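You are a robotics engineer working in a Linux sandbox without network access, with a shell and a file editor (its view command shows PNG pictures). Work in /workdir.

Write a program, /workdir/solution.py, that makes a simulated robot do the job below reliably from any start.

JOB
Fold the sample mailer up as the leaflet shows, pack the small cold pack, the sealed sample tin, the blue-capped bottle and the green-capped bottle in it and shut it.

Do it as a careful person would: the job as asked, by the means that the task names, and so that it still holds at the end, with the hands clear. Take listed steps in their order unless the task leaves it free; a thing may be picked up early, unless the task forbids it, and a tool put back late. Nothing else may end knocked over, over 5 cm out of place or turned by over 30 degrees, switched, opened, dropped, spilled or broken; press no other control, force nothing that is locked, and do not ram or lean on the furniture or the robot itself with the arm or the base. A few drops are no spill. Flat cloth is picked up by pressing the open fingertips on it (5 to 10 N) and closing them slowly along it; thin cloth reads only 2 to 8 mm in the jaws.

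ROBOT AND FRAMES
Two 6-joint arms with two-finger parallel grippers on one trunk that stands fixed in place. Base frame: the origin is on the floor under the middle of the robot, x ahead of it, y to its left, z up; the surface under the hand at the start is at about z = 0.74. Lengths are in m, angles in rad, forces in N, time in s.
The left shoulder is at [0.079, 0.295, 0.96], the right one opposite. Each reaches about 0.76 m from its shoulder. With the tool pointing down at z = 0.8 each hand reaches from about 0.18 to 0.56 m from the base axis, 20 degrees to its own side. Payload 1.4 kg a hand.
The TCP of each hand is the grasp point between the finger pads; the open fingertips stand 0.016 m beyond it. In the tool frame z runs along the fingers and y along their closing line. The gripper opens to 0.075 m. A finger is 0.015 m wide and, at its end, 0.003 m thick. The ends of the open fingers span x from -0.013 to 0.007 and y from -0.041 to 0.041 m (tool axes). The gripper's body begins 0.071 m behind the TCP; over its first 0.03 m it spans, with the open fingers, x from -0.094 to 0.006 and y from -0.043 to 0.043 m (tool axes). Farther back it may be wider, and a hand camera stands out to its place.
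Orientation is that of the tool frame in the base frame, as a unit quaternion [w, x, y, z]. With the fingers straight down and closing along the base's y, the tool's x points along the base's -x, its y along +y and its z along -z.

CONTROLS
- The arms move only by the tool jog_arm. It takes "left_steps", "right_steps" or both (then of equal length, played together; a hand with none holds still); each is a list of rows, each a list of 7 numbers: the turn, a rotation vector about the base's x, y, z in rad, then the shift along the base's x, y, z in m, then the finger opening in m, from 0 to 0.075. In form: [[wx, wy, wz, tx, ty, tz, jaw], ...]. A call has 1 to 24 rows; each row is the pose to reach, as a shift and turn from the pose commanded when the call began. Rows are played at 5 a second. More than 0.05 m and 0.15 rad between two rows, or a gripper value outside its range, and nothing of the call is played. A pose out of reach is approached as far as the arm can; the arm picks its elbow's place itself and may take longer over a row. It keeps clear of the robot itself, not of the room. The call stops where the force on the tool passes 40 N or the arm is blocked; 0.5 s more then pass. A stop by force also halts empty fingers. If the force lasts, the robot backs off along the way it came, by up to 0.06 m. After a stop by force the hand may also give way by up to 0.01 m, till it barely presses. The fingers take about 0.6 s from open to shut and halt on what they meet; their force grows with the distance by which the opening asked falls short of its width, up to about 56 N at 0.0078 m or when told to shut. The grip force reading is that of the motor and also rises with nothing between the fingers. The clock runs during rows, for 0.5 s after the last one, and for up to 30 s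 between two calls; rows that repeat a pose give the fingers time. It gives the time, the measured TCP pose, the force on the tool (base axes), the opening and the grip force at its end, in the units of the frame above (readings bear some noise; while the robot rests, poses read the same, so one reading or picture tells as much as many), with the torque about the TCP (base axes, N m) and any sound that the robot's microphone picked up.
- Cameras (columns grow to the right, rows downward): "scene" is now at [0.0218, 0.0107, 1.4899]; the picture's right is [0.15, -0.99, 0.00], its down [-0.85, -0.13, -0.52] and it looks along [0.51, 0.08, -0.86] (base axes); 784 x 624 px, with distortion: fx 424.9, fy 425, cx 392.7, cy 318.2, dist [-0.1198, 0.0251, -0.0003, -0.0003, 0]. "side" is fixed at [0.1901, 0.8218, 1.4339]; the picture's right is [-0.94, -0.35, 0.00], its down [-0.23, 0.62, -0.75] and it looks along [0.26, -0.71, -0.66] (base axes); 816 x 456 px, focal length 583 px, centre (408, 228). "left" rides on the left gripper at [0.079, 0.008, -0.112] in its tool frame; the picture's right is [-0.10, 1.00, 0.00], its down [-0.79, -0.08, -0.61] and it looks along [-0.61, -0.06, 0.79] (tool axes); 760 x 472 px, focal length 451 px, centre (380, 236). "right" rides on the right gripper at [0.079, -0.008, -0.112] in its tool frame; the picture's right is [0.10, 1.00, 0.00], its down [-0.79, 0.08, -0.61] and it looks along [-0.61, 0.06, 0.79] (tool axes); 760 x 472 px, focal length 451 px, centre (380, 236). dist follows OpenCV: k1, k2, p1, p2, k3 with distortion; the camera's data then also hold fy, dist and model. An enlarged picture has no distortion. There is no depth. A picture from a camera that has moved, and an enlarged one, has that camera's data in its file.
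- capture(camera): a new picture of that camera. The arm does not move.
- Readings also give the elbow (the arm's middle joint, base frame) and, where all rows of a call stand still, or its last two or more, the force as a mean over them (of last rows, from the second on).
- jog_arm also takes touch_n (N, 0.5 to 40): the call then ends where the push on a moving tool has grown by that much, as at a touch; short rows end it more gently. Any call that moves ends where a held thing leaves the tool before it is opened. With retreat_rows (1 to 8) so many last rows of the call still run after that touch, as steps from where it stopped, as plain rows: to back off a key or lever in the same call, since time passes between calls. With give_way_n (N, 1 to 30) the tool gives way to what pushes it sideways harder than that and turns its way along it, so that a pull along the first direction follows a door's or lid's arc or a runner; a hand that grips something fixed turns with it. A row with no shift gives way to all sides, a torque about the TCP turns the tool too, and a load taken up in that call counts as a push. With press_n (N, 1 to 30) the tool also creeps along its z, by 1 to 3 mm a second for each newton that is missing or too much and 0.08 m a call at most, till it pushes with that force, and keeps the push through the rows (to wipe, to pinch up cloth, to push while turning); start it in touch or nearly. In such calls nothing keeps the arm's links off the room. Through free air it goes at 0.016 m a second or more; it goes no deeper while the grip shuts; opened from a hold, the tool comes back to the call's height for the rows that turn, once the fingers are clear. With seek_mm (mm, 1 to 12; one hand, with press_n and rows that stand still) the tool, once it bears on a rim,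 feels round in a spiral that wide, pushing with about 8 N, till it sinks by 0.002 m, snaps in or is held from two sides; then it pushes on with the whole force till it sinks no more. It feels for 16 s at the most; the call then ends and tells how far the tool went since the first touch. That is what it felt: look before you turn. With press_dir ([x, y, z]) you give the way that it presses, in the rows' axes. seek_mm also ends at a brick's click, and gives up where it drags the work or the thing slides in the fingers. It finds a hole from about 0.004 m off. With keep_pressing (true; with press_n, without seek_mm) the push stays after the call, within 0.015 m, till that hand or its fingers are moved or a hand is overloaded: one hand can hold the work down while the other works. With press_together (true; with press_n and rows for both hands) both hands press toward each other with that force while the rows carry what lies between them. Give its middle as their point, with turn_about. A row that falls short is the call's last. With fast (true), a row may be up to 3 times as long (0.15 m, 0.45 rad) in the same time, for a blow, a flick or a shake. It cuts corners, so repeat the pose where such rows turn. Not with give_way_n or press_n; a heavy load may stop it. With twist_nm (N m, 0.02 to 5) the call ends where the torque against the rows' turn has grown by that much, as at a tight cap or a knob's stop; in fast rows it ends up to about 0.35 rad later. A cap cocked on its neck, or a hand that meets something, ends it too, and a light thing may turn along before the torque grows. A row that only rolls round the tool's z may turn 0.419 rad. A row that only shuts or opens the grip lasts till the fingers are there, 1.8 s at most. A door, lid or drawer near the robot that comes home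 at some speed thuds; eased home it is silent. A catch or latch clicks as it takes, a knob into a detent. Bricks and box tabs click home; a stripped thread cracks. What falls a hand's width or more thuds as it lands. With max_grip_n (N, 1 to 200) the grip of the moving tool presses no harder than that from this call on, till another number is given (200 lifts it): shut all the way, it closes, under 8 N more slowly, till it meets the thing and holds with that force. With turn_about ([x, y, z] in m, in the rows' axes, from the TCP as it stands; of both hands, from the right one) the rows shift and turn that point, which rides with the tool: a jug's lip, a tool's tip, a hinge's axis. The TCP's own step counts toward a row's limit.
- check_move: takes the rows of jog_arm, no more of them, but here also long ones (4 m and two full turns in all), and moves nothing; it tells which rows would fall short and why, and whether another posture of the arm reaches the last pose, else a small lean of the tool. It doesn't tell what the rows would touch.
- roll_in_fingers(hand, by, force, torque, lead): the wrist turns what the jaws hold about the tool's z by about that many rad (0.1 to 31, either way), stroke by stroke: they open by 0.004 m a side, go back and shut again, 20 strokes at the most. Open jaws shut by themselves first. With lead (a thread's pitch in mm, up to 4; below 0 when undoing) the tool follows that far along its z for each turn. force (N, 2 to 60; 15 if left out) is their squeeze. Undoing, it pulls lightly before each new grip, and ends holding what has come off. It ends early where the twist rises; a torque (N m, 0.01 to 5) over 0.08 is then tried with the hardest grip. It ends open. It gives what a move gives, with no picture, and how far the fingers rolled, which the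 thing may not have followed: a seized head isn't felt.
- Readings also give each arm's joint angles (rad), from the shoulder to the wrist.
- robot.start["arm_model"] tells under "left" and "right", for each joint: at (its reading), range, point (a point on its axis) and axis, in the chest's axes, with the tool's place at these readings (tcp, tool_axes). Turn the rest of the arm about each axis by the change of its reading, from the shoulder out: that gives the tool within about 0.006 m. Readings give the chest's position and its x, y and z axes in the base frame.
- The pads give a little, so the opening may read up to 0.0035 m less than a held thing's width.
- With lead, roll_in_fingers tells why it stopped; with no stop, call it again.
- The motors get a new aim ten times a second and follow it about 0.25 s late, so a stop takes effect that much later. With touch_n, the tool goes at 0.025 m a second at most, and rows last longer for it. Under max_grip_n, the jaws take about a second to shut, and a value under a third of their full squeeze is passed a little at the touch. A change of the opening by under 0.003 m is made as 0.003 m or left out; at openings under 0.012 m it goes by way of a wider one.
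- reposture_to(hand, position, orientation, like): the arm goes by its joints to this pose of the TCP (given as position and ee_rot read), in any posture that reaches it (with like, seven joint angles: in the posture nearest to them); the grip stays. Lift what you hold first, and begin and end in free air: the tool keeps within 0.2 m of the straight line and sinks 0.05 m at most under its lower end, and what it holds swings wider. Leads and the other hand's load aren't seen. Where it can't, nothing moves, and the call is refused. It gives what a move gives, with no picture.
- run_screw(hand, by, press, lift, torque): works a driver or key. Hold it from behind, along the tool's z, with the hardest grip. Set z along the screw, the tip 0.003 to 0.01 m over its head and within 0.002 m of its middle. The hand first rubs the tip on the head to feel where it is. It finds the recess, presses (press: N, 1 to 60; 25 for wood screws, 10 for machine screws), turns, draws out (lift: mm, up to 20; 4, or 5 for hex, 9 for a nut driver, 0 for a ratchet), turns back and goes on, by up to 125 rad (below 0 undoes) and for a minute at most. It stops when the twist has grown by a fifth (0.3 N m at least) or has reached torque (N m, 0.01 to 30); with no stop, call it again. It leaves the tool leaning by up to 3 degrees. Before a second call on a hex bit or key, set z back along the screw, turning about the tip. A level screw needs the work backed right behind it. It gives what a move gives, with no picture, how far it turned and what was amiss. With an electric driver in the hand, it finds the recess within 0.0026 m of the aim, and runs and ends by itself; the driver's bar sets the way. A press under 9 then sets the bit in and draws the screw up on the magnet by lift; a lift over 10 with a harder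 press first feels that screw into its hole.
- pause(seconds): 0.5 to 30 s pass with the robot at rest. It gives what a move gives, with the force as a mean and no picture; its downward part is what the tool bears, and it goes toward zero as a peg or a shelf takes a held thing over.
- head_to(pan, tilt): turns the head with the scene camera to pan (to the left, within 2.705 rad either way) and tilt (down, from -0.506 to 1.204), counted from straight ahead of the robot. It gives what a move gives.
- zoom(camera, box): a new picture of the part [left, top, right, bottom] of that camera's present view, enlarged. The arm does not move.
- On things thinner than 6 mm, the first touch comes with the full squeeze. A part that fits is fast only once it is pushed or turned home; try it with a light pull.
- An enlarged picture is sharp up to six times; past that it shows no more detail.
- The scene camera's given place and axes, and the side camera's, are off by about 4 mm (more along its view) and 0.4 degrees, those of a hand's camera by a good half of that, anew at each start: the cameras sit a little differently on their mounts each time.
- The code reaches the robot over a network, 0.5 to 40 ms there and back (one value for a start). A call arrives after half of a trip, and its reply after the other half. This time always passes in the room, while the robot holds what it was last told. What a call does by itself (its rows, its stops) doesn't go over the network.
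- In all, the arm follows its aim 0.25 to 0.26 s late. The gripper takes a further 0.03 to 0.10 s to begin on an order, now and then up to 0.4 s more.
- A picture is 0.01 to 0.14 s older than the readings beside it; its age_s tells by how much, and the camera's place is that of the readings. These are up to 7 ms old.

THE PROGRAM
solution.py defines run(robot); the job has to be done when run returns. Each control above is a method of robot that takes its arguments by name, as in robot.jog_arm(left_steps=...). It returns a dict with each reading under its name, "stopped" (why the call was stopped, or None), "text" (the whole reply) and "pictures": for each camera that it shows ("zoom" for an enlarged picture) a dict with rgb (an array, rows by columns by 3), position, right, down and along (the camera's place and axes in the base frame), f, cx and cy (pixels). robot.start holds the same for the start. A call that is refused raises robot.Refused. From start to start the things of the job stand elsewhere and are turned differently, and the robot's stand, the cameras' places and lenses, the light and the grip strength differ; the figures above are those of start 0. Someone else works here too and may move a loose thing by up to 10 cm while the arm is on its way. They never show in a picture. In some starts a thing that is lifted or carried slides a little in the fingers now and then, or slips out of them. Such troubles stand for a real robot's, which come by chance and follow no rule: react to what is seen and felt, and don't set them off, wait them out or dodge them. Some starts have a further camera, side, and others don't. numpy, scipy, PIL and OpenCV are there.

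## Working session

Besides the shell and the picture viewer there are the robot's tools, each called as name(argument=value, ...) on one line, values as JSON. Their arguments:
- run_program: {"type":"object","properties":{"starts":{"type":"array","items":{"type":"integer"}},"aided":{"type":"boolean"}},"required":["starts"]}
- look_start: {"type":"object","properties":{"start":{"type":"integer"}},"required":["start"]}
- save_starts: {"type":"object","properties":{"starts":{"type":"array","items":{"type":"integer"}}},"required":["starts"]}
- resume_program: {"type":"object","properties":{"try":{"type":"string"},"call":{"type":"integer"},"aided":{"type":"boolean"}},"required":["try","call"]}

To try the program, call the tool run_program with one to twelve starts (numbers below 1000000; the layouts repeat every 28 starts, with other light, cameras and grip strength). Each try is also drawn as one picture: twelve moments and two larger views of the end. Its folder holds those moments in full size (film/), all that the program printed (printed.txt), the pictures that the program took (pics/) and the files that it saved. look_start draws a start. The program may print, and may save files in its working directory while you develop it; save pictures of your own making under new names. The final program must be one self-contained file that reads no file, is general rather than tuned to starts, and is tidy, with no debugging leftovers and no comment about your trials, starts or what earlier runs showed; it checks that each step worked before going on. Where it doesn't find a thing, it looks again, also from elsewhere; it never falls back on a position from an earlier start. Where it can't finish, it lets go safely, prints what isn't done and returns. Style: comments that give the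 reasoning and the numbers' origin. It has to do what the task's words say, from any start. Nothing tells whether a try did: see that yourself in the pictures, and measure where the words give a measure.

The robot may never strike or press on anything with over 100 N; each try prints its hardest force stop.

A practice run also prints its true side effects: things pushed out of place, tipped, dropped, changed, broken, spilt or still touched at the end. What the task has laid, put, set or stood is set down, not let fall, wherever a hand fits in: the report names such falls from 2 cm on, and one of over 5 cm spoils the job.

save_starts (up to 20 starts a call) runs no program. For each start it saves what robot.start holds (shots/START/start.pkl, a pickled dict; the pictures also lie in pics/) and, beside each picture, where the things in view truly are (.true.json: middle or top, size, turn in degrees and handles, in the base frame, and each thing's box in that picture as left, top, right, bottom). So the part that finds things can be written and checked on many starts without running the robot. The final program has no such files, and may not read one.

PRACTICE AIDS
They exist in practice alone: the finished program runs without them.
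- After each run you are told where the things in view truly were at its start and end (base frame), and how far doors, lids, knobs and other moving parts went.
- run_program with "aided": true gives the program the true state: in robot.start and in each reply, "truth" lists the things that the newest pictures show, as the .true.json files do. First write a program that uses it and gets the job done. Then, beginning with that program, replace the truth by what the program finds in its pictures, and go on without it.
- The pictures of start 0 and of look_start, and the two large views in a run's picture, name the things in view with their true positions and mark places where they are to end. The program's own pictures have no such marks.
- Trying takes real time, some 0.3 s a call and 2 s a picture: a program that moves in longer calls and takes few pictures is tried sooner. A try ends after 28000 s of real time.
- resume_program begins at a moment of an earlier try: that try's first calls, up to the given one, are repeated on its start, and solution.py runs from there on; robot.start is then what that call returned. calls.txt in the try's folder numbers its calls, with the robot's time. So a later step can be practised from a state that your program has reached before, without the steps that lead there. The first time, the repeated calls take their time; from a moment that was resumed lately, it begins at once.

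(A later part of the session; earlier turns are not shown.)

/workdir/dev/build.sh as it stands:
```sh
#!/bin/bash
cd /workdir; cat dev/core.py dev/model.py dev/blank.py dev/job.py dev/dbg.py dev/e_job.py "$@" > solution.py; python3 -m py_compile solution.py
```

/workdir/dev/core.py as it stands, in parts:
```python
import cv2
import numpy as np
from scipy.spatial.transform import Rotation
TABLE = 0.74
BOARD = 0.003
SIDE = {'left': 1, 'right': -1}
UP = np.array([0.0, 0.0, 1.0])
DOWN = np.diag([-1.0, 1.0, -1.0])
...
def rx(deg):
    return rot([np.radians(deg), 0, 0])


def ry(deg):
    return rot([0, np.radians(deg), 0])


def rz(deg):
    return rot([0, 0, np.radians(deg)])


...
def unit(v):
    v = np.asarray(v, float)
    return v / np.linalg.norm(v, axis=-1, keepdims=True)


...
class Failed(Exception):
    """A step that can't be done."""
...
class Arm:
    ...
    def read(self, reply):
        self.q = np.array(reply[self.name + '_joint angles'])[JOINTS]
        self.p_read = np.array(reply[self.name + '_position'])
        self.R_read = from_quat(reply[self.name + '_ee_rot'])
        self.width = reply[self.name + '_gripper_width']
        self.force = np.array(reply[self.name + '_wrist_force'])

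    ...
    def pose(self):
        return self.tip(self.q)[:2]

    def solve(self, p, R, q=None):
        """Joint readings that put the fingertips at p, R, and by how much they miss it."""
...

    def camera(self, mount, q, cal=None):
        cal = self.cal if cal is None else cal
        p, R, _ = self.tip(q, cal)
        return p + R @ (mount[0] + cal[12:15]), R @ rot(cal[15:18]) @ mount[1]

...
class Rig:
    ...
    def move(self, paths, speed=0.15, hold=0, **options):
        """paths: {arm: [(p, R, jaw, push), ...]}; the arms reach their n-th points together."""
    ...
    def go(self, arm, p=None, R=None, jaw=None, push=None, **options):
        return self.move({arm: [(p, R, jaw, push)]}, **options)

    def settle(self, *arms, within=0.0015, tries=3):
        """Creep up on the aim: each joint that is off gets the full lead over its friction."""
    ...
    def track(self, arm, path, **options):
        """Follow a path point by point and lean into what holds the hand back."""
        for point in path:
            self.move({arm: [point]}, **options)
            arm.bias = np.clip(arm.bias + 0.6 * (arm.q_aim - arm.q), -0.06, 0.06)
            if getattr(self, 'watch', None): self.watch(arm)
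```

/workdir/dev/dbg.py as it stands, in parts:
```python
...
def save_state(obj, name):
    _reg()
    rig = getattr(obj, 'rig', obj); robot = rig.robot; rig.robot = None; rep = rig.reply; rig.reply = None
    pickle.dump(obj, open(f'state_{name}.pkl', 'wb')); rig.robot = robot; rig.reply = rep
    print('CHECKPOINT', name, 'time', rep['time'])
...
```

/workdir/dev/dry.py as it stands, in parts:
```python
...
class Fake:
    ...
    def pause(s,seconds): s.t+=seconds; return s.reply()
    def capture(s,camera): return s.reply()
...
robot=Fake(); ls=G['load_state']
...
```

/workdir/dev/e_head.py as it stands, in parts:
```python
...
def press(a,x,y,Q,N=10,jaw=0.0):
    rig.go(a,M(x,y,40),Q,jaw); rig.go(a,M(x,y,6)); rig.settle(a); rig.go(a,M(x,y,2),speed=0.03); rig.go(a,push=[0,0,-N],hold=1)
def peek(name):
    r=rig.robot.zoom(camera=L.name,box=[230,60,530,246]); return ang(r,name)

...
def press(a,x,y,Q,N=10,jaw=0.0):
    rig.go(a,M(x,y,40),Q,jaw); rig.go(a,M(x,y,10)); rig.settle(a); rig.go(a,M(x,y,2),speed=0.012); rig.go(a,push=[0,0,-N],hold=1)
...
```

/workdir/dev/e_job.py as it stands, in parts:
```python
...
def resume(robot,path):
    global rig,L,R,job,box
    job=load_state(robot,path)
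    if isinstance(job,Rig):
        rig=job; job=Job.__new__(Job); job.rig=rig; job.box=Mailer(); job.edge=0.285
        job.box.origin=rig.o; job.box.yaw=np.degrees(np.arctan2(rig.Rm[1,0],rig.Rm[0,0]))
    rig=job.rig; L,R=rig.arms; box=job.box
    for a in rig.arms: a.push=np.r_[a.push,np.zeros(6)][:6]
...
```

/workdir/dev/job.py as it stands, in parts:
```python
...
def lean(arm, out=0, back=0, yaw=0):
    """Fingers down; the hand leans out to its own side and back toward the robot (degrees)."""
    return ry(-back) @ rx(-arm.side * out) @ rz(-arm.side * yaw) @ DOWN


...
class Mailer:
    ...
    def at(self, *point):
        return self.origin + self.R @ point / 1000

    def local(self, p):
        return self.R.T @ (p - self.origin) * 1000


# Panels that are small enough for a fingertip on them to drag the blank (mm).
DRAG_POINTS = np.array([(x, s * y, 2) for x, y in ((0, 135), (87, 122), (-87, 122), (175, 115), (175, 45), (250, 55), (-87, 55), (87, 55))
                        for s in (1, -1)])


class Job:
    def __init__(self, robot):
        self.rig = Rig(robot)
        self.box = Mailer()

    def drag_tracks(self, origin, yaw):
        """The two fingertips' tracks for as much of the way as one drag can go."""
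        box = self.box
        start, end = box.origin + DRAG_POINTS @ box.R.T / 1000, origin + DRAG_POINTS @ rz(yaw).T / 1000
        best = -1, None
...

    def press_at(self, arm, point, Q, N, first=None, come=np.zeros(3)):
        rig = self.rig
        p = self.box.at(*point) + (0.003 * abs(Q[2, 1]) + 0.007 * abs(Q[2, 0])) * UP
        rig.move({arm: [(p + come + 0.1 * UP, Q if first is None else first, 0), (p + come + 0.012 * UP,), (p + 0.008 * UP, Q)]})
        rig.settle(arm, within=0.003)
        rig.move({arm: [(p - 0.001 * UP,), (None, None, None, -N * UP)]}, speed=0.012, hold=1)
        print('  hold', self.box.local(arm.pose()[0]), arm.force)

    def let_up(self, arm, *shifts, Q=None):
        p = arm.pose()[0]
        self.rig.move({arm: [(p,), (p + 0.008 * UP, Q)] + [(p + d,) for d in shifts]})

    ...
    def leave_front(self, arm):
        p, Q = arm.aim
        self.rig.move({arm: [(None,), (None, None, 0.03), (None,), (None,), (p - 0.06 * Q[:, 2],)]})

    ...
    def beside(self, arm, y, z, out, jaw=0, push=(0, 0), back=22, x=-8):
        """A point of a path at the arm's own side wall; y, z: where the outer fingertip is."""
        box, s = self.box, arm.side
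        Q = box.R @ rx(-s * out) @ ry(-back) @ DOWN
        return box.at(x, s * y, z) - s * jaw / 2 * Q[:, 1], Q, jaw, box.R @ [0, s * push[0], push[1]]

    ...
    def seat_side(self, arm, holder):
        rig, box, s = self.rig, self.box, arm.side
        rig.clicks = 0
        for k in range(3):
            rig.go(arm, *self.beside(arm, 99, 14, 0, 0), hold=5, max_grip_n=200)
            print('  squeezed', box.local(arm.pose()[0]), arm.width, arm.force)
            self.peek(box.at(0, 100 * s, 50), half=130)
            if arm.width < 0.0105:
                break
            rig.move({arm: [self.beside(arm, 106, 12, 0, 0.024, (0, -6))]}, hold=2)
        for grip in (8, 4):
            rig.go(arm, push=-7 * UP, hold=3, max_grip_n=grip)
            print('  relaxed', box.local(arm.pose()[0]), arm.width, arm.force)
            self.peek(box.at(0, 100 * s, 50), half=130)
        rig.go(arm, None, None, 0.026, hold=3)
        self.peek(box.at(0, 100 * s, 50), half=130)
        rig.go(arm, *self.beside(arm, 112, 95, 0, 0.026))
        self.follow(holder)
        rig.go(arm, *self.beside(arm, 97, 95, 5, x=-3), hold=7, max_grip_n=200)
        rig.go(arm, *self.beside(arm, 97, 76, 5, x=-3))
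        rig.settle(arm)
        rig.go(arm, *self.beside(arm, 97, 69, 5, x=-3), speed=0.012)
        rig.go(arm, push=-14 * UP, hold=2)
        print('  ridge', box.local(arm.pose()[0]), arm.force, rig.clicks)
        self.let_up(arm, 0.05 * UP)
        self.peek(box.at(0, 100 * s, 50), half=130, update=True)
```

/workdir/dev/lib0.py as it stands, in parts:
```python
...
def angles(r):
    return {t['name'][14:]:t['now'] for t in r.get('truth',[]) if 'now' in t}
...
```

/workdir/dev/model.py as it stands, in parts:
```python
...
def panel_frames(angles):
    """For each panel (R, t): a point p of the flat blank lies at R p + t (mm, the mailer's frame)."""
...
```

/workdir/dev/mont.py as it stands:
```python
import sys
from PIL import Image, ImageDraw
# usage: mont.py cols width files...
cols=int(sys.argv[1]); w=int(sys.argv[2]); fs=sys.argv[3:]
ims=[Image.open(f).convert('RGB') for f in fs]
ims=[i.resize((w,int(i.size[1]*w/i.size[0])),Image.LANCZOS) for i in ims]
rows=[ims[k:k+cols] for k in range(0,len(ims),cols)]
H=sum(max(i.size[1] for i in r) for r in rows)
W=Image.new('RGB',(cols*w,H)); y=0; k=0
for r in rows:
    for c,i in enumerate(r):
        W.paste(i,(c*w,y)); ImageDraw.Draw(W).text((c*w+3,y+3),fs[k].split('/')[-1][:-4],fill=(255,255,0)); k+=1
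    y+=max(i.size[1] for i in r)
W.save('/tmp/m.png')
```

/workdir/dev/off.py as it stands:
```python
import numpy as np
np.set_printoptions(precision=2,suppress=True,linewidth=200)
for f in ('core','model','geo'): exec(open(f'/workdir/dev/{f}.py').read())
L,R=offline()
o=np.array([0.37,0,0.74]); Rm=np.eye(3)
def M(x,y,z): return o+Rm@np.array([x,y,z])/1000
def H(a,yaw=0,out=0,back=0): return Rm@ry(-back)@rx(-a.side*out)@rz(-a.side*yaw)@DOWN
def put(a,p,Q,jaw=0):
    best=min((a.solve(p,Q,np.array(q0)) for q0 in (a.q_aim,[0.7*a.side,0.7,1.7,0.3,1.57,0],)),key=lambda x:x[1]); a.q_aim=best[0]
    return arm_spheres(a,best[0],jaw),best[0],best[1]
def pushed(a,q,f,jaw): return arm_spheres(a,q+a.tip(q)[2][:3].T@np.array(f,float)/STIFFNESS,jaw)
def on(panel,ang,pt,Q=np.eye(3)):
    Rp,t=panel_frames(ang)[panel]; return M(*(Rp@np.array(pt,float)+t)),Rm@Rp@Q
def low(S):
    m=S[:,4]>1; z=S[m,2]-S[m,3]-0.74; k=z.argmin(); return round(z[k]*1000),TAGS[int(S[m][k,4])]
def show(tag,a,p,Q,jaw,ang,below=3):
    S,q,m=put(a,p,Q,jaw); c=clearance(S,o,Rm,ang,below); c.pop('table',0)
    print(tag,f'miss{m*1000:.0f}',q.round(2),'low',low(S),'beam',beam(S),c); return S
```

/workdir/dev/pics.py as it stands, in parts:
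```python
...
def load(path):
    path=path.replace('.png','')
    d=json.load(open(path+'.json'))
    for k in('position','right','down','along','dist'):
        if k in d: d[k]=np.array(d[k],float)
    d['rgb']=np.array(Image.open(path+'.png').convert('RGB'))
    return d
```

```bash
cd /workdir
cat > /tmp/q.py <<'EOF'
exec(open('/workdir/dev/off.py').read())
base={'front wall':88,'back wall':88}
for n in SIDE: base.update({n+' front ear':90,n+' back ear':90,n+' outer wall':90,n+' wall top':88,n+' inner wall':92})
print(L.limits)
for x0 in (0.40,0.45):
  o=np.array([x0,0,0.74])
  for beta in (0,45,65,80):
    print('x0',x0,'beta',beta)
    L.q_aim=np.array([0.3,0.6,1.6,0.3,1.0,0])
    for lid,flap in ((-21,22),(-15,50),(-15,85),(-15,118)):
        ang=dict(base,lid=lid,flap=flap); b=np.radians(beta)
        z=np.array([-np.cos(b),-np.sin(b),0]); x=np.array([np.sin(b),-np.cos(b),0])
        if beta==0: x=-x
        Q=np.c_[x,np.cross(z,x),z]
        p,Q=on('flap',ang,(258,62 if beta else 20,1.5),Q)
        show(f'  {lid} {flap}',L,p,Q,0.003,ang,4)
EOF
python3 /tmp/q.py
```

```text
[[-2.58  3.02]
 [-1.54  2.06]
 [ 0.03  3.05]
 [-1.54  1.54]
 [ 0.03  3.11]
 [-2.06  2.06]]
x0 0.4 beta 0
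  -21 22 miss27 [ 0.64  1.18  0.09  1.48  1.57 -0.96] low (264, 'body') beam 165 {}
  -15 50 miss0 [ 0.81  0.59  1.32  0.81  1.98 -0.85] low (243, 'body') beam 247 {'flap': (0, 'tip')}
  -15 85 miss0 [ 0.96  0.48  2.04 -0.33  2.44 -1.08] low (172, 'body') beam 125 {'flap': (0, 'finger')}
  -15 118 miss17 [ 1.    0.89  2.11 -1.48  2.6  -1.6 ] low (116, 'body') beam 31 {'flap': (-4, 'tip')}
x0 0.4 beta 45
  -21 22 miss0 [0.18 0.69 1.34 0.95 0.8  1.82] low (187, 'body') beam 246 {'flap': (0, 'tip')}
  -15 50 miss0 [0.22 0.32 2.07 0.02 0.92 1.8 ] low (169, 'body') beam 228 {'flap': (0, 'tip')}
  -15 85 miss0 [ 0.25  0.41  2.48 -1.01  1.02  1.68] low (139, 'body') beam 127 {'flap': (0, 'finger')}
  -15 118 miss21 [ 0.24  0.64  2.49 -1.48  0.97  1.37] low (127, 'body') beam 106 {'flap': (-3, 'tip')}
x0 0.4 beta 65
  -21 22 miss0 [0.12 0.74 1.53 0.64 0.45 1.86] low (144, 'body') beam 241 {'flap': (0, 'tip')}
  -15 50 miss0 [ 0.14  0.53  2.02 -0.19  0.52  1.8 ] low (132, 'body') beam 217 {'flap': (0, 'tip'), 'left wing': (4, 'finger')}
  -15 85 miss0 [ 0.15  0.61  2.27 -1.02  0.58  1.67] low (123, 'body') beam 163 {'flap': (0, 'tip'), 'left wing': (0, 'finger')}
  -15 118 miss8 [ 0.15  0.79  2.26 -1.48  0.56  1.39] low (118, 'body') beam 148 {'flap': (-3, 'finger'), 'left wing': (1, 'finger')}
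x0 0.4 beta 80
  -21 22 miss3 [0.11 0.81 1.62 0.31 0.2  2.  ] low (116, 'body') beam 231 {'flap': (-1, 'finger'), 'left wing': (-4, 'finger')}
  -15 50 miss0 [ 0.12  0.72  1.96 -0.51  0.26  1.98] low (108, 'body') beam 207 {'flap': (0, 'finger'), 'left wing': (-5, 'finger')}
  -15 85 miss0 [ 0.12  0.78  2.06 -1.04  0.29  1.73] low (112, 'body') beam 186 {'flap': (0, 'finger'), 'left wing': (-4, 'finger')}
  -15 118 miss0 [ 0.12  0.9   2.04 -1.48  0.3   1.48] low (115, 'body') beam 174 {'lid': (3, 'finger'), 'flap': (0, 'finger'), 'left wing': (-5, 'finger')}
x0 0.45 beta 0
  -21 22 miss44 [ 0.59  1.19  0.16  1.48  1.56 -1.  ] low (246, 'body') beam 169 {}
  -15 50 miss0 [ 0.73  0.74  1.07  0.88  1.94 -0.92] low (243, 'body') beam 227 {'flap': (0, 'finger')}
  -15 85 miss0 [ 0.87  0.58  1.9  -0.35  2.35 -1.16] low (172, 'body') beam 150 {'flap': (0, 'finger')}
  -15 118 miss13 [ 0.9   0.98  1.96 -1.48  2.49 -1.65] low (104, 'wrist') beam 76 {'flap': (-4, 'finger')}
x0 0.45 beta 45
  -21 22 miss0 [0.16 0.94 0.9  1.16 0.79 1.79] low (187, 'body') beam 222 {'flap': (0, 'tip')}
  -15 50 miss0 [0.19 0.48 1.83 0.12 0.9  1.77] low (169, 'body') beam 246 {'flap': (0, 'finger')}
  -15 85 miss0 [ 0.22  0.52  2.27 -0.9   0.99  1.67] low (139, 'body') beam 168 {'flap': (0, 'tip')}
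  -15 118 miss15 [ 0.21  0.78  2.27 -1.48  0.95  1.42] low (120, 'body') beam 143 {'flap': (-4, 'tip')}
x0 0.45 beta 65
  -21 22 miss0 [0.11 0.94 1.15 0.84 0.45 1.83] low (144, 'body') beam 222 {'flap': (0, 'finger')}
  -15 50 miss0 [ 0.12  0.67  1.76 -0.05  0.51  1.78] low (132, 'body') beam 235 {'flap': (0, 'finger'), 'left wing': (4, 'finger')}
  -15 85 miss0 [ 0.13  0.72  2.03 -0.88  0.56  1.66] low (123, 'body') beam 196 {'flap': (0, 'tip'), 'left wing': (0, 'finger')}
  -15 118 miss3 [ 0.13  0.93  2.02 -1.48  0.56  1.48] low (113, 'body') beam 178 {'flap': (-1, 'finger'), 'left wing': (-2, 'finger')}
x0 0.45 beta 80
  -21 22 miss2 [0.1  0.98 1.29 0.46 0.2  2.  ] low (116, 'body') beam 219 {'flap': (-1, 'finger'), 'left wing': (-4, 'finger')}
  -15 50 miss0 [ 0.11  0.85  1.68 -0.33  0.25  1.95] low (108, 'body') beam 223 {'flap': (0, 'finger'), 'left wing': (-5, 'finger')}
  -15 85 miss0 [ 0.11  0.89  1.8  -0.88  0.28  1.72] low (112, 'body') beam 209 {'flap': (0, 'finger'), 'left wing': (-4, 'finger')}
  -15 118 miss0 [ 0.11  1.    1.79 -1.34  0.28  1.49] low (115, 'body') beam 199 {'lid': (3, 'finger'), 'flap': (0, 'finger'), 'left wing': (-5, 'finger')}
```

```bash
cd /workdir && python3 - <<'EOF'
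s=open('dev/job.py').read()
s=s.replace('''        return self.R.T @ (p - self.origin) * 1000
''','''        return self.R.T @ (p - self.origin) * 1000

    def on(self, panel, point, **angles):
        """Where a point of the flat blank is now, and how its panel is turned."""
        R, t = panel_frames({**self.angles, **angles})[panel]
        return self.at(*(R @ point + t)), self.R @ R
''')
a=s.index("        rig.go(arm, *self.beside(arm, 112, 95, 0, 0.026))")
s=s[:a]+'''        rig.go(arm, *self.beside(arm, 112, 95, 0, 0.026))

    def press_ridge(self, arm):
        self.press_at(arm, (0, 96 * arm.side, 69), self.box.R @ lean(arm, 5, 20, 85), 22, high=0.04)
        self.let_up(arm, 0.05 * UP)

    def pick(self, arm, centre, yaw, z):
        rig = self.rig
        yaw = (yaw + 90 + 20 * arm.side) % 180 - 90 - 20 * arm.side
        Q, p = rz(yaw) @ ry(-22) @ DOWN, np.array([*centre[:2], TABLE + z])
        rig.move({arm: [(p + 0.1 * UP, Q, 0.075), (p + 0.05 * UP,)]})
        rig.pause()
        rig.robot.capture(camera=arm.name)
        rig.go(arm, p + 0.012 * UP)
        rig.settle(arm, within=0.003)
        rig.go(arm, p, speed=0.03)
        rig.settle(arm)
        arm.jaw = 0
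        rig.go(arm, hold=8, max_grip_n=20)
        print('  picked', arm.width, (arm.pose()[0] - p) * 1000)
        rig.go(arm, p + 0.11 * UP)

    def place(self, arm, y, z, tilt, width, slide):
        rig, box = self.rig, self.box
        Q = box.R @ rx(tilt) @ ry(-22) @ DOWN
        rig.move({arm: [(box.at(-10, 220 * arm.side, 115), box.R @ ry(-22) @ DOWN), (box.at(0, y - 0.6 * tilt, 110), Q), (box.at(0, y - 0.6 * tilt, 85),)]})
        rig.settle(arm)
        rig.go(arm, box.at(2, y - slide, z + 20), speed=0.06)
        rig.go(arm, box.at(2, y - slide, z + 6), speed=0.03)
        rig.go(arm, box.at(9, y, z + 5), speed=0.03)
        rig.settle(arm)
        rig.go(arm, box.at(9, y, z + 1), speed=0.015, hold=1)
        print('  placed', box.local(arm.pose()[0]), arm.width, arm.force)
        rig.go(arm, jaw=width + 0.005, hold=3)
        rig.go(arm, box.at(0, y - 0.8 * tilt, 100), speed=0.08)

    def bend_flap(self, arm):
        rig, box, s = self.rig, self.box, arm.side
        x, z = unit([1, -s, 0]), unit([-1, -s, 0])

        def hold(lid, flap):
            p, R = box.on('flap', (258, 62 * s, 1.5), lid=lid, flap=flap)
            return p, R @ np.c_[x, np.cross(z, x), z]
        first = box.angles['lid'], box.angles['flap']
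        p, Q = hold(*first)
        rig.move({arm: [(box.at(20, 200 * s, 200), box.R @ lean(arm, 45, 20, -40), 0.075), (p - 0.06 * Q[:, 2], Q), (p,)]})
        rig.settle(arm, within=0.003)
        arm.jaw = 0
        rig.go(arm, hold=5, max_grip_n=200)
        print('  flap', arm.width)
        rig.move({arm: [hold(*a) for a in np.linspace(first, (-30, 116), 10)]})
        rig.settle(arm, within=0.003)
        self.peek(box.at(80, 0, 130), half=200)
        rig.pause(3)
        arm.bias[:] = 0
        rig.move({arm: [hold(*a) for a in np.linspace((-30, 116), (-22, 65), 6)]})
        p, Q = arm.aim
        rig.move({arm: [(None, None, 0.04), (None,), (None,), (p - 0.06 * Q[:, 2],), (box.at(20, 200 * s, 200), box.R @ lean(arm, 45, 20, 0))]})
        self.peek(box.at(80, 0, 130), half=200, update=True)

    def on_wing(self, arm, y, n, jaw, push=(0, 0), lid=0):
        """A point of a path; y, n: how far the front pad's tip is outside the wing's crease and in front of the lid."""
        box, s = self.box, arm.side
        p, R = box.on('lid', (161, s * (91.6 + y), 1.5 + n), lid=lid)
        return p + jaw / 2 * box.R[:, 0], box.R @ lean(arm, 76, 0, 90), jaw, R @ [0, s * push[0], push[1]]

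    def bend_wing(self, arm):
        rig, box, s = self.rig, self.box, arm.side
        lid = box.angles['lid']
        rig.move({arm: [(box.at(30, 215 * s, 130), box.R @ lean(arm, 60, 10, 60), 0.02), self.on_wing(arm, 100, -24, 0.02, lid=lid), self.on_wing(arm, 38, -24, 0.02, lid=lid)]})
        path = []
        for angle in np.arange(10, 131, 20):
            a = np.radians(angle)
            normal = np.array([-np.sin(a), np.cos(a)])
            y, n = 37 * np.array([np.cos(a), np.sin(a)]) - (1.5 + 3 * max(np.cos(a), 0)) * normal
            path.append(self.on_wing(arm, y, n, np.interp(angle, [10, 70], [0.02, 0.075]), np.interp(angle, [10, 130], [1.5, 3]) * normal, np.interp(angle, [10, 90], [lid + 15, -5])))
        rig.track(arm, path[:4], speed=0.06)
        self.peek(box.at(60, 90 * s, 110), half=170)
        rig.track(arm, path[4:], speed=0.06)
        print('  wing', box.local(arm.pose()[0]), box.local(arm.aim[0]))
        self.peek(box.at(60, 90 * s, 110), half=170)
        rig.track(arm, [self.on_wing(arm, -30, 24, 0.045, (-1.5, 0))], speed=0.06)
        self.peek(box.at(60, 90 * s, 110), half=170)
        rig.go(arm, *self.on_wing(arm, -30, 12.5, 0.014), speed=0.06, hold=10)
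        print('  wing', box.local(arm.pose()[0]), box.local(arm.aim[0]), arm.width)
        self.peek(box.at(60, 90 * s, 110), half=170)
        arm.bias[:] = 0
        rig.move({arm: [self.on_wing(arm, -25, 62, 0.075, lid=-12), self.on_wing(arm, 70, 62, 0.075, lid=-12), (box.at(-10, 210 * s, 140), box.R @ lean(arm, 45, 15, 60))]}, speed=0.08)
        self.peek(box.at(60, 90 * s, 110), half=170, update=True)

    def on_flap(self, arm, lid, flap, rest, off=0):
        p, R = self.box.on('flap', (269, 0, -4 - off), lid=lid, flap=flap)
        return p, self.box.R @ lean(arm, 25, 34, 90), 0, R[:, 2] * max(flap - rest, 0) * 4.3 / 46

    def tuck(self, arm, other):
        rig, box = self.rig, self.box
        lid, rest = box.angles['lid'], box.angles['flap']
        p, Q = self.on_flap(arm, lid, rest, rest, 14)[:2]
        rig.move({arm: [(box.at(0, 170 * arm.side, 200), Q, 0), (p + box.R @ [0, 0.13 * arm.side, 0.02],), (p + 0.02 * UP,), (p,)]})
        for part in ([(0, 76), (15, 83)], [(28, 88), (40, 93)]):
            rig.track(arm, [self.on_flap(arm, *k, rest) for k in part], speed=0.06)
            print('  tuck', box.local(arm.pose()[0]), box.local(arm.aim[0]))
            self.peek(box.at(0, 0, 90), half=200)
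        s = other.side
        rig.move({other: [(box.at(85, 150 * s, 130), box.R @ lean(other, 45, 0, 90), 0), (box.at(78, -25 * s, 46),), (box.at(65, -25 * s, 46),)]})
        rig.settle(other, within=0.002)
        for part in ([(46, 102)], [(51, 110)], [(56, 114)], [(62, 114)]):
            rig.track(arm, [self.on_flap(arm, *k, rest) for k in part], speed=0.05)
            print('  tuck', box.local(arm.pose()[0]), box.local(arm.aim[0]))
            self.peek(box.at(0, 0, 70), half=170)
        arm.bias[:] = 0
        rig.move({arm: [(arm.aim[0] + box.R @ [-0.015, 0, 0.01],), (box.at(-60, 0, 150),)], other: [(box.at(80, -25 * s, 50),), (box.at(85, 150 * s, 130),)]}, speed=0.06)
        self.peek(box.at(0, 0, 70), half=170)

    def press_lid(self, arm):
        rig, box = self.rig, self.box
        Q = box.R @ lean(arm, 20, 20, 90)
        rig.move({arm: [(box.on('lid', (200, 0, -25), lid=50)[0], Q, 0)] + [(box.on('lid', (200, 0, -3), lid=a)[0], None, None, -2 * UP) for a in (60, 70, 80, 90)]}, speed=0.05)
        rig.go(arm, push=-8 * UP, hold=2)
        print('  lid', box.local(arm.pose()[0]), arm.force)
        self.peek(box.at(0, 0, 50), half=170)
        rig.pause(25)
        self.let_up(arm, 0.06 * UP)
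        self.peek(box.at(0, 0, 50), half=170, update=True)
'''
s=s.replace("first=None, come=np.zeros(3)):","first=None, come=np.zeros(3), high=0.1):").replace("(p + come + 0.1 * UP, Q if first","(p + come + high * UP, Q if first")
open('dev/job.py','w').write(s)
EOF
cat > dev/x.py <<'EOF'
ITEMS={'pack':((0.553,-0.292),-42),'tin':((0.346,-0.294),-20),'blue':((0.389,0.423),-12),'green':((0.626,0.329),-111)}
def items(r): print('   items',[(t['name'][:6],box.local(np.array(t['centre'])).round().tolist(),t['yaw'],t.get('tilt')) for t in r['truth'] if 'mailer' not in t['name']])
@guard
def run(robot):
    resume(robot,'/workdir/runs/061_start0/state_sides.pkl')
    job.leave_front(L)
    rig.go(L,box.at(-30,220,130),box.R@lean(L,20,22))
    job.press_ridge(R)
    job.peek(box.at(0,-100,50),update=True)
    rig.go(R,box.at(-10,-220,120),box.R@lean(R,0,22))
    for name,arm,y,z,tilt,w,slide in (('pack',R,-25,7,0,0.05,0),('tin',R,28,9,0,0.05,-6),('blue',L,-71,9,-15,0.026,3),('green',L,72,9,15,0.026,-3)):
        job.pick(arm,*ITEMS[name],z/1000)
        job.place(arm,y,z+3,tilt,w,slide)
        rig.go(arm,box.at(-10,220*arm.side,120),box.R@lean(arm,0,22))
        items(job.peek(box.at(0,0,30),half=120,cam='scene',update=True))
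    save_state(job,'packed')
EOF
dev/build.sh dev/x.py && python3 dev/dry.py | grep "miss [lr]\|Error\|dry\|DRY\|FAIL"; tail -1 runs/061_start0/calls.txt; python3 -c "
import json;[print(t) for t in json.load(open('/workdir/shots/0/pics/000_scene.true.json')) if 'mailer' not in t['name']]" 2>&1 | head; ls shots/0 shots/0/pics
```

```text
  miss left 0.02 [0.   1.27 0.49 1.19 1.94 1.13]
  miss left 0.014 [0.   1.34 0.49 1.14 1.94 1.14]
  miss left 0.028 [0.   1.34 0.49 1.2  1.94 1.15]
  miss left 0.028 [0.   1.34 0.49 1.2  1.94 1.15]
  miss left 0.028 [0.   1.34 0.49 1.2  1.94 1.15]
  miss left 0.028 [0.   1.36 0.49 1.18 1.94 1.15]
  miss left 0.027 [0.   1.36 0.49 1.18 1.94 1.15]
  miss left 0.027 [0.   1.36 0.49 1.18 1.94 1.15]
  miss left 0.027 [0.   1.36 0.49 1.18 1.94 1.15]
  miss left 0.027 [0.   1.36 0.49 1.18 1.94 1.15]
  miss left 0.033 [0.   1.16 0.49 1.29 1.94 1.14]
  miss left 0.017 [0.69 0.8  1.28 0.98 2.02 0.57]
dry time 154 calls 109
391 661.5 s zoom
Traceback (most recent call last):
  File "<string>", line 2, in <module>
    import json;[print(t) for t in json.load(open('/workdir/shots/0/pics/000_scene.true.json')) if 'mailer' not in t['name']]
                                                                                                                   ~^^^^^^^^
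TypeError: string indices must be integers, not 'str'
shots/0:
pics
start.pkl

shots/0/pics:
000_left.json
000_left.png
000_left.true.json
000_right.json
000_right.png
000_right.true.json
000_scene.json
000_scene.png
000_scene.true.json
000_side.json
000_side.png
000_side.true.json
```

```bash
cd /workdir && python3 - <<'EOF'
import json,glob,numpy as np
print(json.load(open('shots/0/pics/000_scene.true.json')).keys())
for k in range(14):
    T={}
    for f in glob.glob(f'shots/{k}/pics/*.true.json'):
        d=json.load(open(f)); d=d['things'] if 'things' in d else next(v for v in d.values() if isinstance(v,list))
        for t in d: T[t['name']]=t
    if k==0: [print(t) for n,t in T.items() if 'mailer' not in n]
    m=T['sample mailer']
    print(k,m['centre'][:2],m['yaw']+90,' | '.join(f"{n.split()[-2][:5]} {t['centre'][:2]} {t['yaw']:.0f}" for n,t in sorted(T.items()) if 'mailer' not in n))
EOF
```

```text
dict_keys(['time_s', 'things'])
{'name': 'small cold pack', 'centre': [0.553, -0.292, 0.749], 'size': [0.085, 0.05, 0.018], 'yaw': -42.0, 'tilt': 0, 'foot_top_z': [0.74, 0.758]}
{'name': 'sealed sample tin', 'centre': [0.346, -0.294, 0.751], 'size': [0.05, 0.05, 0.022], 'yaw': 144.0, 'tilt': 0, 'foot_top_z': [0.74, 0.762]}
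{'name': 'blue-capped bottle', 'centre': [0.389, 0.423, 0.753], 'size': [0.074, 0.026, 0.026], 'yaw': -12.0, 'tilt': 0, 'foot_top_z': [0.74, 0.766], 'box': [654, 29, 760, 147]}
{'name': 'green-capped bottle', 'centre': [0.626, 0.329, 0.753], 'size': [0.074, 0.026, 0.026], 'yaw': -111.0, 'tilt': 0, 'foot_top_z': [0.74, 0.766], 'box': [480, 298, 512, 332]}
0 [0.434, 0.024] -12.0 blue- [0.389, 0.423] -12 | green [0.626, 0.329] -111 | sampl [0.346, -0.294] 144 | cold [0.553, -0.292] -42
1 [0.455, -0.02] 12.0 blue- [0.596, 0.249] -27 | green [0.435, 0.284] 93 | sampl [0.388, -0.308] 74 | cold [0.636, -0.244] -15
2 [0.458, -0.065] -6.0 blue- [0.686, 0.111] -26 | green [0.55, 0.234] 36 | sampl [0.406, -0.503] 153 | cold [0.618, -0.412] 100
3 [0.414, 0.078] 3.0 blue- [0.514, 0.33] -19 | green [0.554, 0.468] -53 | sampl [0.582, -0.113] 90 | cold [0.52, -0.295] -70
4 [0.411, 0.038] -15.0 blue- [0.46, 0.405] -158 | green [0.351, 0.288] -63 | sampl [0.479, -0.227] -23 | cold [0.328, -0.245] 121
5 [0.471, -0.084] -1.0 blue- [0.413, 0.295] -6 | green [0.597, 0.267] -142 | sampl [0.484, -0.379] 7 | cold [0.427, -0.475] 127
6 [0.485, -0.007] 180.0 blue- [0.342, 0.286] 143 | green [0.276, 0.156] -105 | sampl [0.367, -0.276] 4 | cold [0.334, -0.455] 20
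7 [0.428, -0.019] -2.0 blue- [0.308, 0.208] -66 | green [0.409, 0.379] -124 | sampl [0.587, -0.238] 45 | cold [0.541, -0.385] -165
8 [0.461, 0.104] -2.0 blue- [0.618, 0.433] 19 | green [0.472, 0.456] -164 | sampl [0.456, -0.261] 123 | cold [0.652, -0.218] 175
9 [0.362, 0.05] 31.0 blue- [0.67, 0.309] 173 | green [0.424, 0.39] 119 | sampl [0.588, -0.134] -29 | cold [0.354, -0.321] 74
10 [0.429, 0.033] 7.0 blue- [0.585, 0.413] 64 | green [0.483, 0.338] 110 | sampl [0.464, -0.255] -92 | cold [0.628, -0.208] -179
11 [0.413, 0.02] 4.0 blue- [0.457, 0.387] 2 | green [0.583, 0.276] 90 | sampl [0.644, -0.199] -126 | cold [0.508, -0.324] -169
12 [0.338, 0.014] -3.0 blue- [0.513, 0.269] -22 | green [0.329, 0.329] -68 | sampl [0.403, -0.196] -104 | cold [0.366, -0.478] 7
13 [0.316, -0.072] 47.0 blue- [0.252, 0.169] -158 | green [0.285, 0.329] -34 | sampl [0.453, -0.367] 7 | cold [0.347, -0.351] 126
```

```bash
cd /workdir && python3 dev/mont.py 4 480 $(for k in 0 1 2 3 4 5 6 7 8 9 10 11 12 13; do echo shots/$k/pics/000_scene.png; done)
```

```text
(no output)
```

View /tmp/m.png

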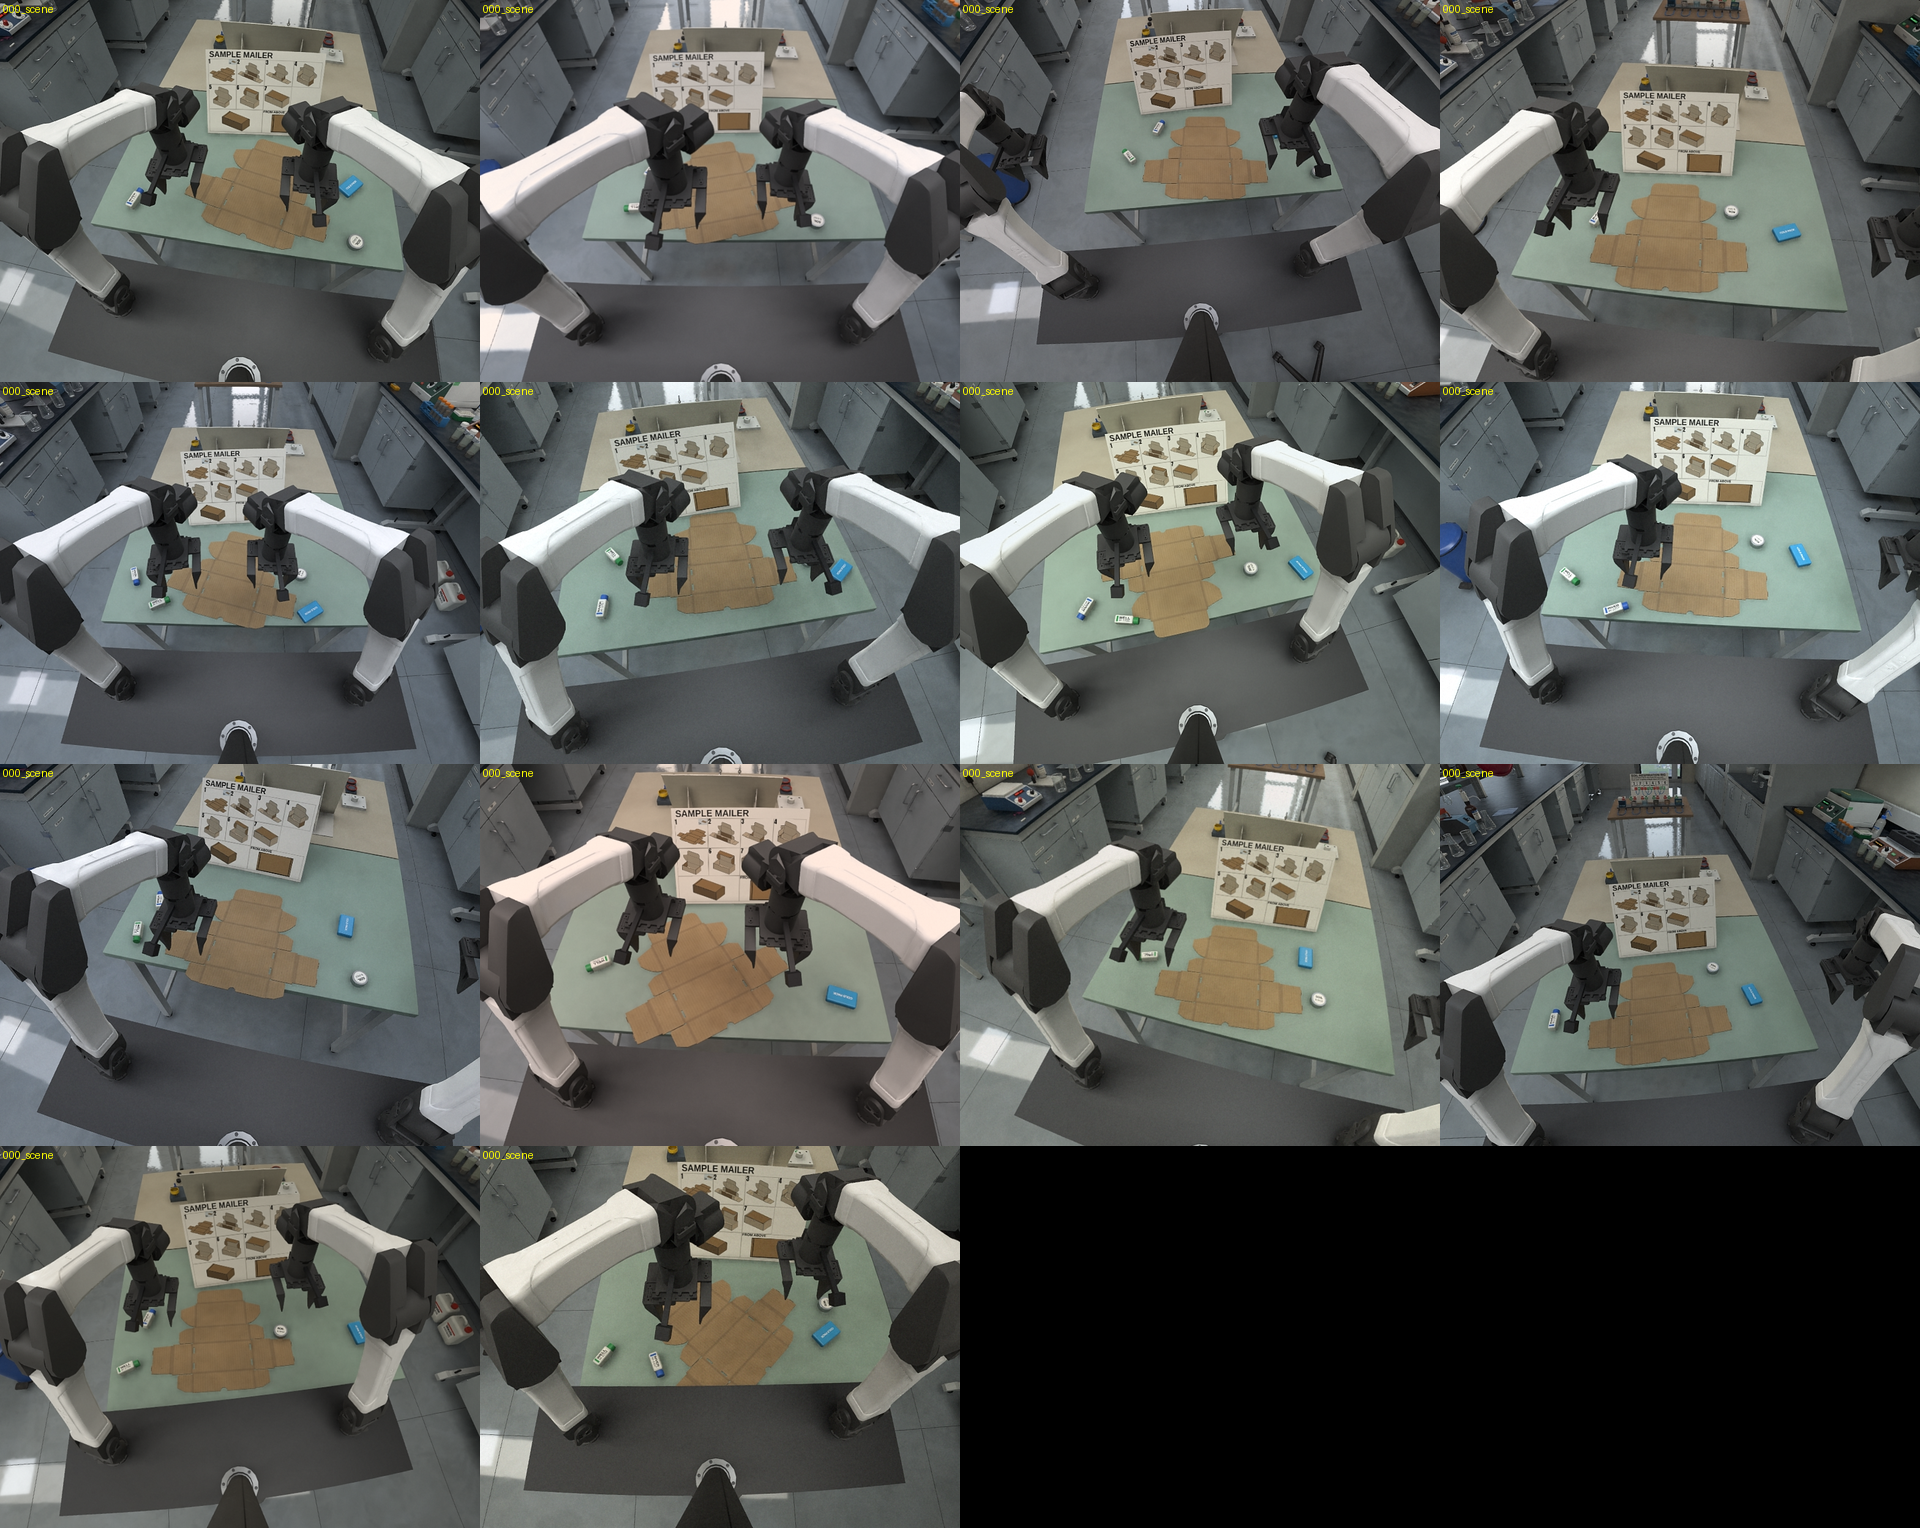

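```bash
cd /workdir && python3 - <<'EOF'
s=open('dev/job.py').read()
a=s.index("    def pick(self, arm"); b=s.index("    def bend_flap")
s=s[:a]+'''    def plan_grasp(self, arm, item):
        """The handiest grasp: heading, pitch along the thing, roll about it."""
        p = np.array([*item.centre[:2], TABLE + item.grip_z])
        best = np.degrees(np.arctan2(*(p - arm.points[0])[1::-1]))
        options = []
        for flip, skew_ in itertools.product((0, 180), (0, 10, -10, 20, -20, 30, -30)):
            heading = best + skew_ if item.round else (item.yaw + flip + skew_ - best + 180) % 360 - 180 + best
            if abs(heading - best) < 112:
                options += [(abs(skew_) / 10 + abs(pitch - 22) / 10 + abs(roll) / 5 + abs(heading - best) / 60, heading, pitch, roll)
                            for pitch in (22, 30, 14) for roll in (0, 8 * np.sign(best - heading))]
        for _, heading, pitch, roll in sorted(options):
            Q = rz(heading) @ rx(roll) @ ry(-pitch) @ DOWN
            if all(arm.reaches(x, Q) for x in (p, p + 0.06 * UP)):
                print('  grasp', item.name, round(heading), round(item.yaw), pitch, roll)
                return p, Q, pitch
        raise Failed(f'the {item.name} is out of reach')

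    def pick(self, arm, item):
        rig = self.rig
        p, Q, pitch = self.plan_grasp(arm, item)
        rig.move({arm: [(p + 0.1 * UP - 0.03 * unit((p - arm.points[0]) * [1, 1, 0]), Q, 0.075), (p + 0.05 * UP,)]})
        rig.pause()
        rig.robot.capture(camera=arm.name)
        rig.go(arm, p + 0.016 * UP)
        rig.settle(arm, within=0.003)
        rig.go(arm, p, speed=0.03)
        rig.settle(arm)
        arm.jaw = 0
        rig.go(arm, hold=8, max_grip_n=20)
        print('  picked', arm.width, (arm.pose()[0] - p) * 1000)
        rig.go(arm, p + 0.06 * UP)
        return pitch

    def place(self, arm, item, pitch):
        rig, box = self.rig, self.box
        y, z, tilt = item.y, 1000 * (item.grip_z + BOARD), item.tilt
        Q = box.R @ rx(tilt) @ ry(-pitch) @ DOWN
        rig.move({arm: [(box.at(-10, 220 * arm.side, 115), box.R @ ry(-pitch) @ DOWN), (box.at(0, y - 0.6 * tilt, 110), Q), (box.at(0, y - 0.6 * tilt, 85),)]})
        rig.settle(arm)
        rig.go(arm, box.at(2, y + item.slide, z + 20), speed=0.06)
        rig.go(arm, box.at(2, y + item.slide, z + 6), speed=0.03)
        rig.go(arm, box.at(9, y, z + 5), speed=0.03)
        rig.settle(arm)
        rig.go(arm, box.at(9, y, z + 1), speed=0.015, hold=1)
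        print('  placed', box.local(arm.pose()[0]), arm.width, arm.force)
        rig.go(arm, jaw=item.width + 0.005, hold=3)
        rig.go(arm, box.at(0, y - 1.2 * tilt, 100), speed=0.08)

'''+s[b:]
s=s.replace('''class Job:
''','''class Item:
    def __init__(self, name, size, y, tilt=0, slide=0):
        self.name, self.y, self.tilt, self.slide = name, y, tilt, slide
        self.length, self.width, self.height = np.array(size) / 1000
        self.round = self.length == self.width
        self.grip_z = min(0.4 * self.height, 0.009)
        self.centre = self.yaw = None


class Job:
''')
open('dev/job.py','w').write(s)
s=open('dev/core.py').read()
s=s.replace("import cv2\n","import itertools\n\nimport cv2\n")
s=s.replace('''    def camera(self, mount''','''    def reaches(self, p, R):
        """Whether the pose can be had with the elbow bent enough to leave room for corrections."""
        q, miss = self.solve(p, R, np.array([0.0, 0.6, 1.5, 0.5, 1.57, 0.0]))
        return miss < 0.001 and q[2] > 0.75

    def camera(self, mount''')
open('dev/core.py','w').write(s)
EOF
cat > dev/x.py <<'EOF'
def items(r): print('   items',[(t['name'][:6],box.local(np.array(t['centre'])).round().tolist(),t['yaw'],t.get('tilt')) for t in r['truth'] if 'mailer' not in t['name']])
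@guard
def run(robot):
    resume(robot,'/workdir/runs/061_start0/state_sides.pkl')
    job.leave_front(L)
    rig.go(L,box.at(-30,220,130),box.R@lean(L,20,22))
    job.press_ridge(R)
    job.peek(box.at(0,-100,50),update=True)
    rig.go(R,box.at(-10,-220,120),box.R@lean(R,0,22))
    I=[Item('cold pack',(85,50,18),-25),Item('tin',(50,50,22),28,0,6),Item('blue',(74,26,26),-71,-15,-3),Item('green',(74,26,26),72,15,3)]
    for it,arm,c,yaw in zip(I,(R,R,L,L),((0.553,-0.292),(0.346,-0.294),(0.389,0.423),(0.626,0.329)),(-42,0,-12,-111)):
        it.centre,it.yaw=np.array(c),yaw
        job.place(arm,it,job.pick(arm,it))
        rig.go(arm,box.at(-10,220*arm.side,120),box.R@lean(arm,0,22))
        items(job.peek(box.at(0,0,30),half=120,cam='scene',update=True))
    save_state(job,'packed')
EOF
dev/build.sh dev/x.py && python3 dev/dry.py | grep "miss [lr]\|Error\|dry\|DRY\|FAIL\|grasp"
cat > /tmp/g.py <<'EOF'
import json,glob,pickle
exec(open('/workdir/solution.py').read())
for k in range(14):
    T={}
    for f in glob.glob(f'/workdir/shots/{k}/pics/*.true.json'):
        for t in json.load(open(f))['things']: T[t['name']]=t
    class Rb: start=pickle.load(open(f'/workdir/shots/{k}/start.pkl','rb'))
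    job=Job(Rb)
    for n,t in T.items():
        if 'mailer' in n: continue
        it=Item(n,np.array(t['size'])*1000,0); it.centre=np.array(t['centre']); it.yaw=t['yaw']
        if it.centre[0]>0.55:
            print(k,it.centre[:2],end='')
            try: job.plan_grasp(job.rig.arms[int(it.centre[1]<0)],it)
            except Failed as e: print(e)
EOF
python3 /tmp/g.py
```

```text
  grasp cold pack -42 -42 22 0
  grasp tin 1 0 22 0
  grasp blue -12 -12 22 0
  grasp green 59 -111 30 -8.0
dry time 153 calls 109
0 [ 0.553 -0.292]  grasp small cold pack -42 -42 22 0
0 [0.626 0.329]  grasp green-capped bottle 69 -111 30 -8.0
1 [ 0.636 -0.244]  grasp small cold pack -15 -15 30 0
1 [0.596 0.249]  grasp blue-capped bottle -27 -27 22 0
2 [ 0.618 -0.412]  grasp small cold pack -80 100 30 8.0
2 [0.686 0.111]the blue-capped bottle is out of reach
3 [ 0.582 -0.113]  grasp sealed sample tin 20 90 22 0
3 [0.554 0.468]  grasp green-capped bottle -53 -53 22 0
5 [0.597 0.267]  grasp green-capped bottle 38 -142 22 0
7 [ 0.587 -0.238]  grasp sealed sample tin 7 45 22 0
8 [ 0.652 -0.218]  grasp small cold pack -5 175 30 0
8 [0.618 0.433]  grasp blue-capped bottle 19 19 30 0
9 [ 0.588 -0.134]  grasp sealed sample tin 17 -29 22 0
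9 [0.67  0.309]the blue-capped bottle is out of reach
10 [ 0.628 -0.208]  grasp small cold pack 1 -179 30 0
10 [0.585 0.413]  grasp blue-capped bottle 64 64 22 0
11 [ 0.644 -0.199]  grasp sealed sample tin 10 -126 30 0
11 [0.583 0.276]  grasp green-capped bottle -90 90 22 8.0
```

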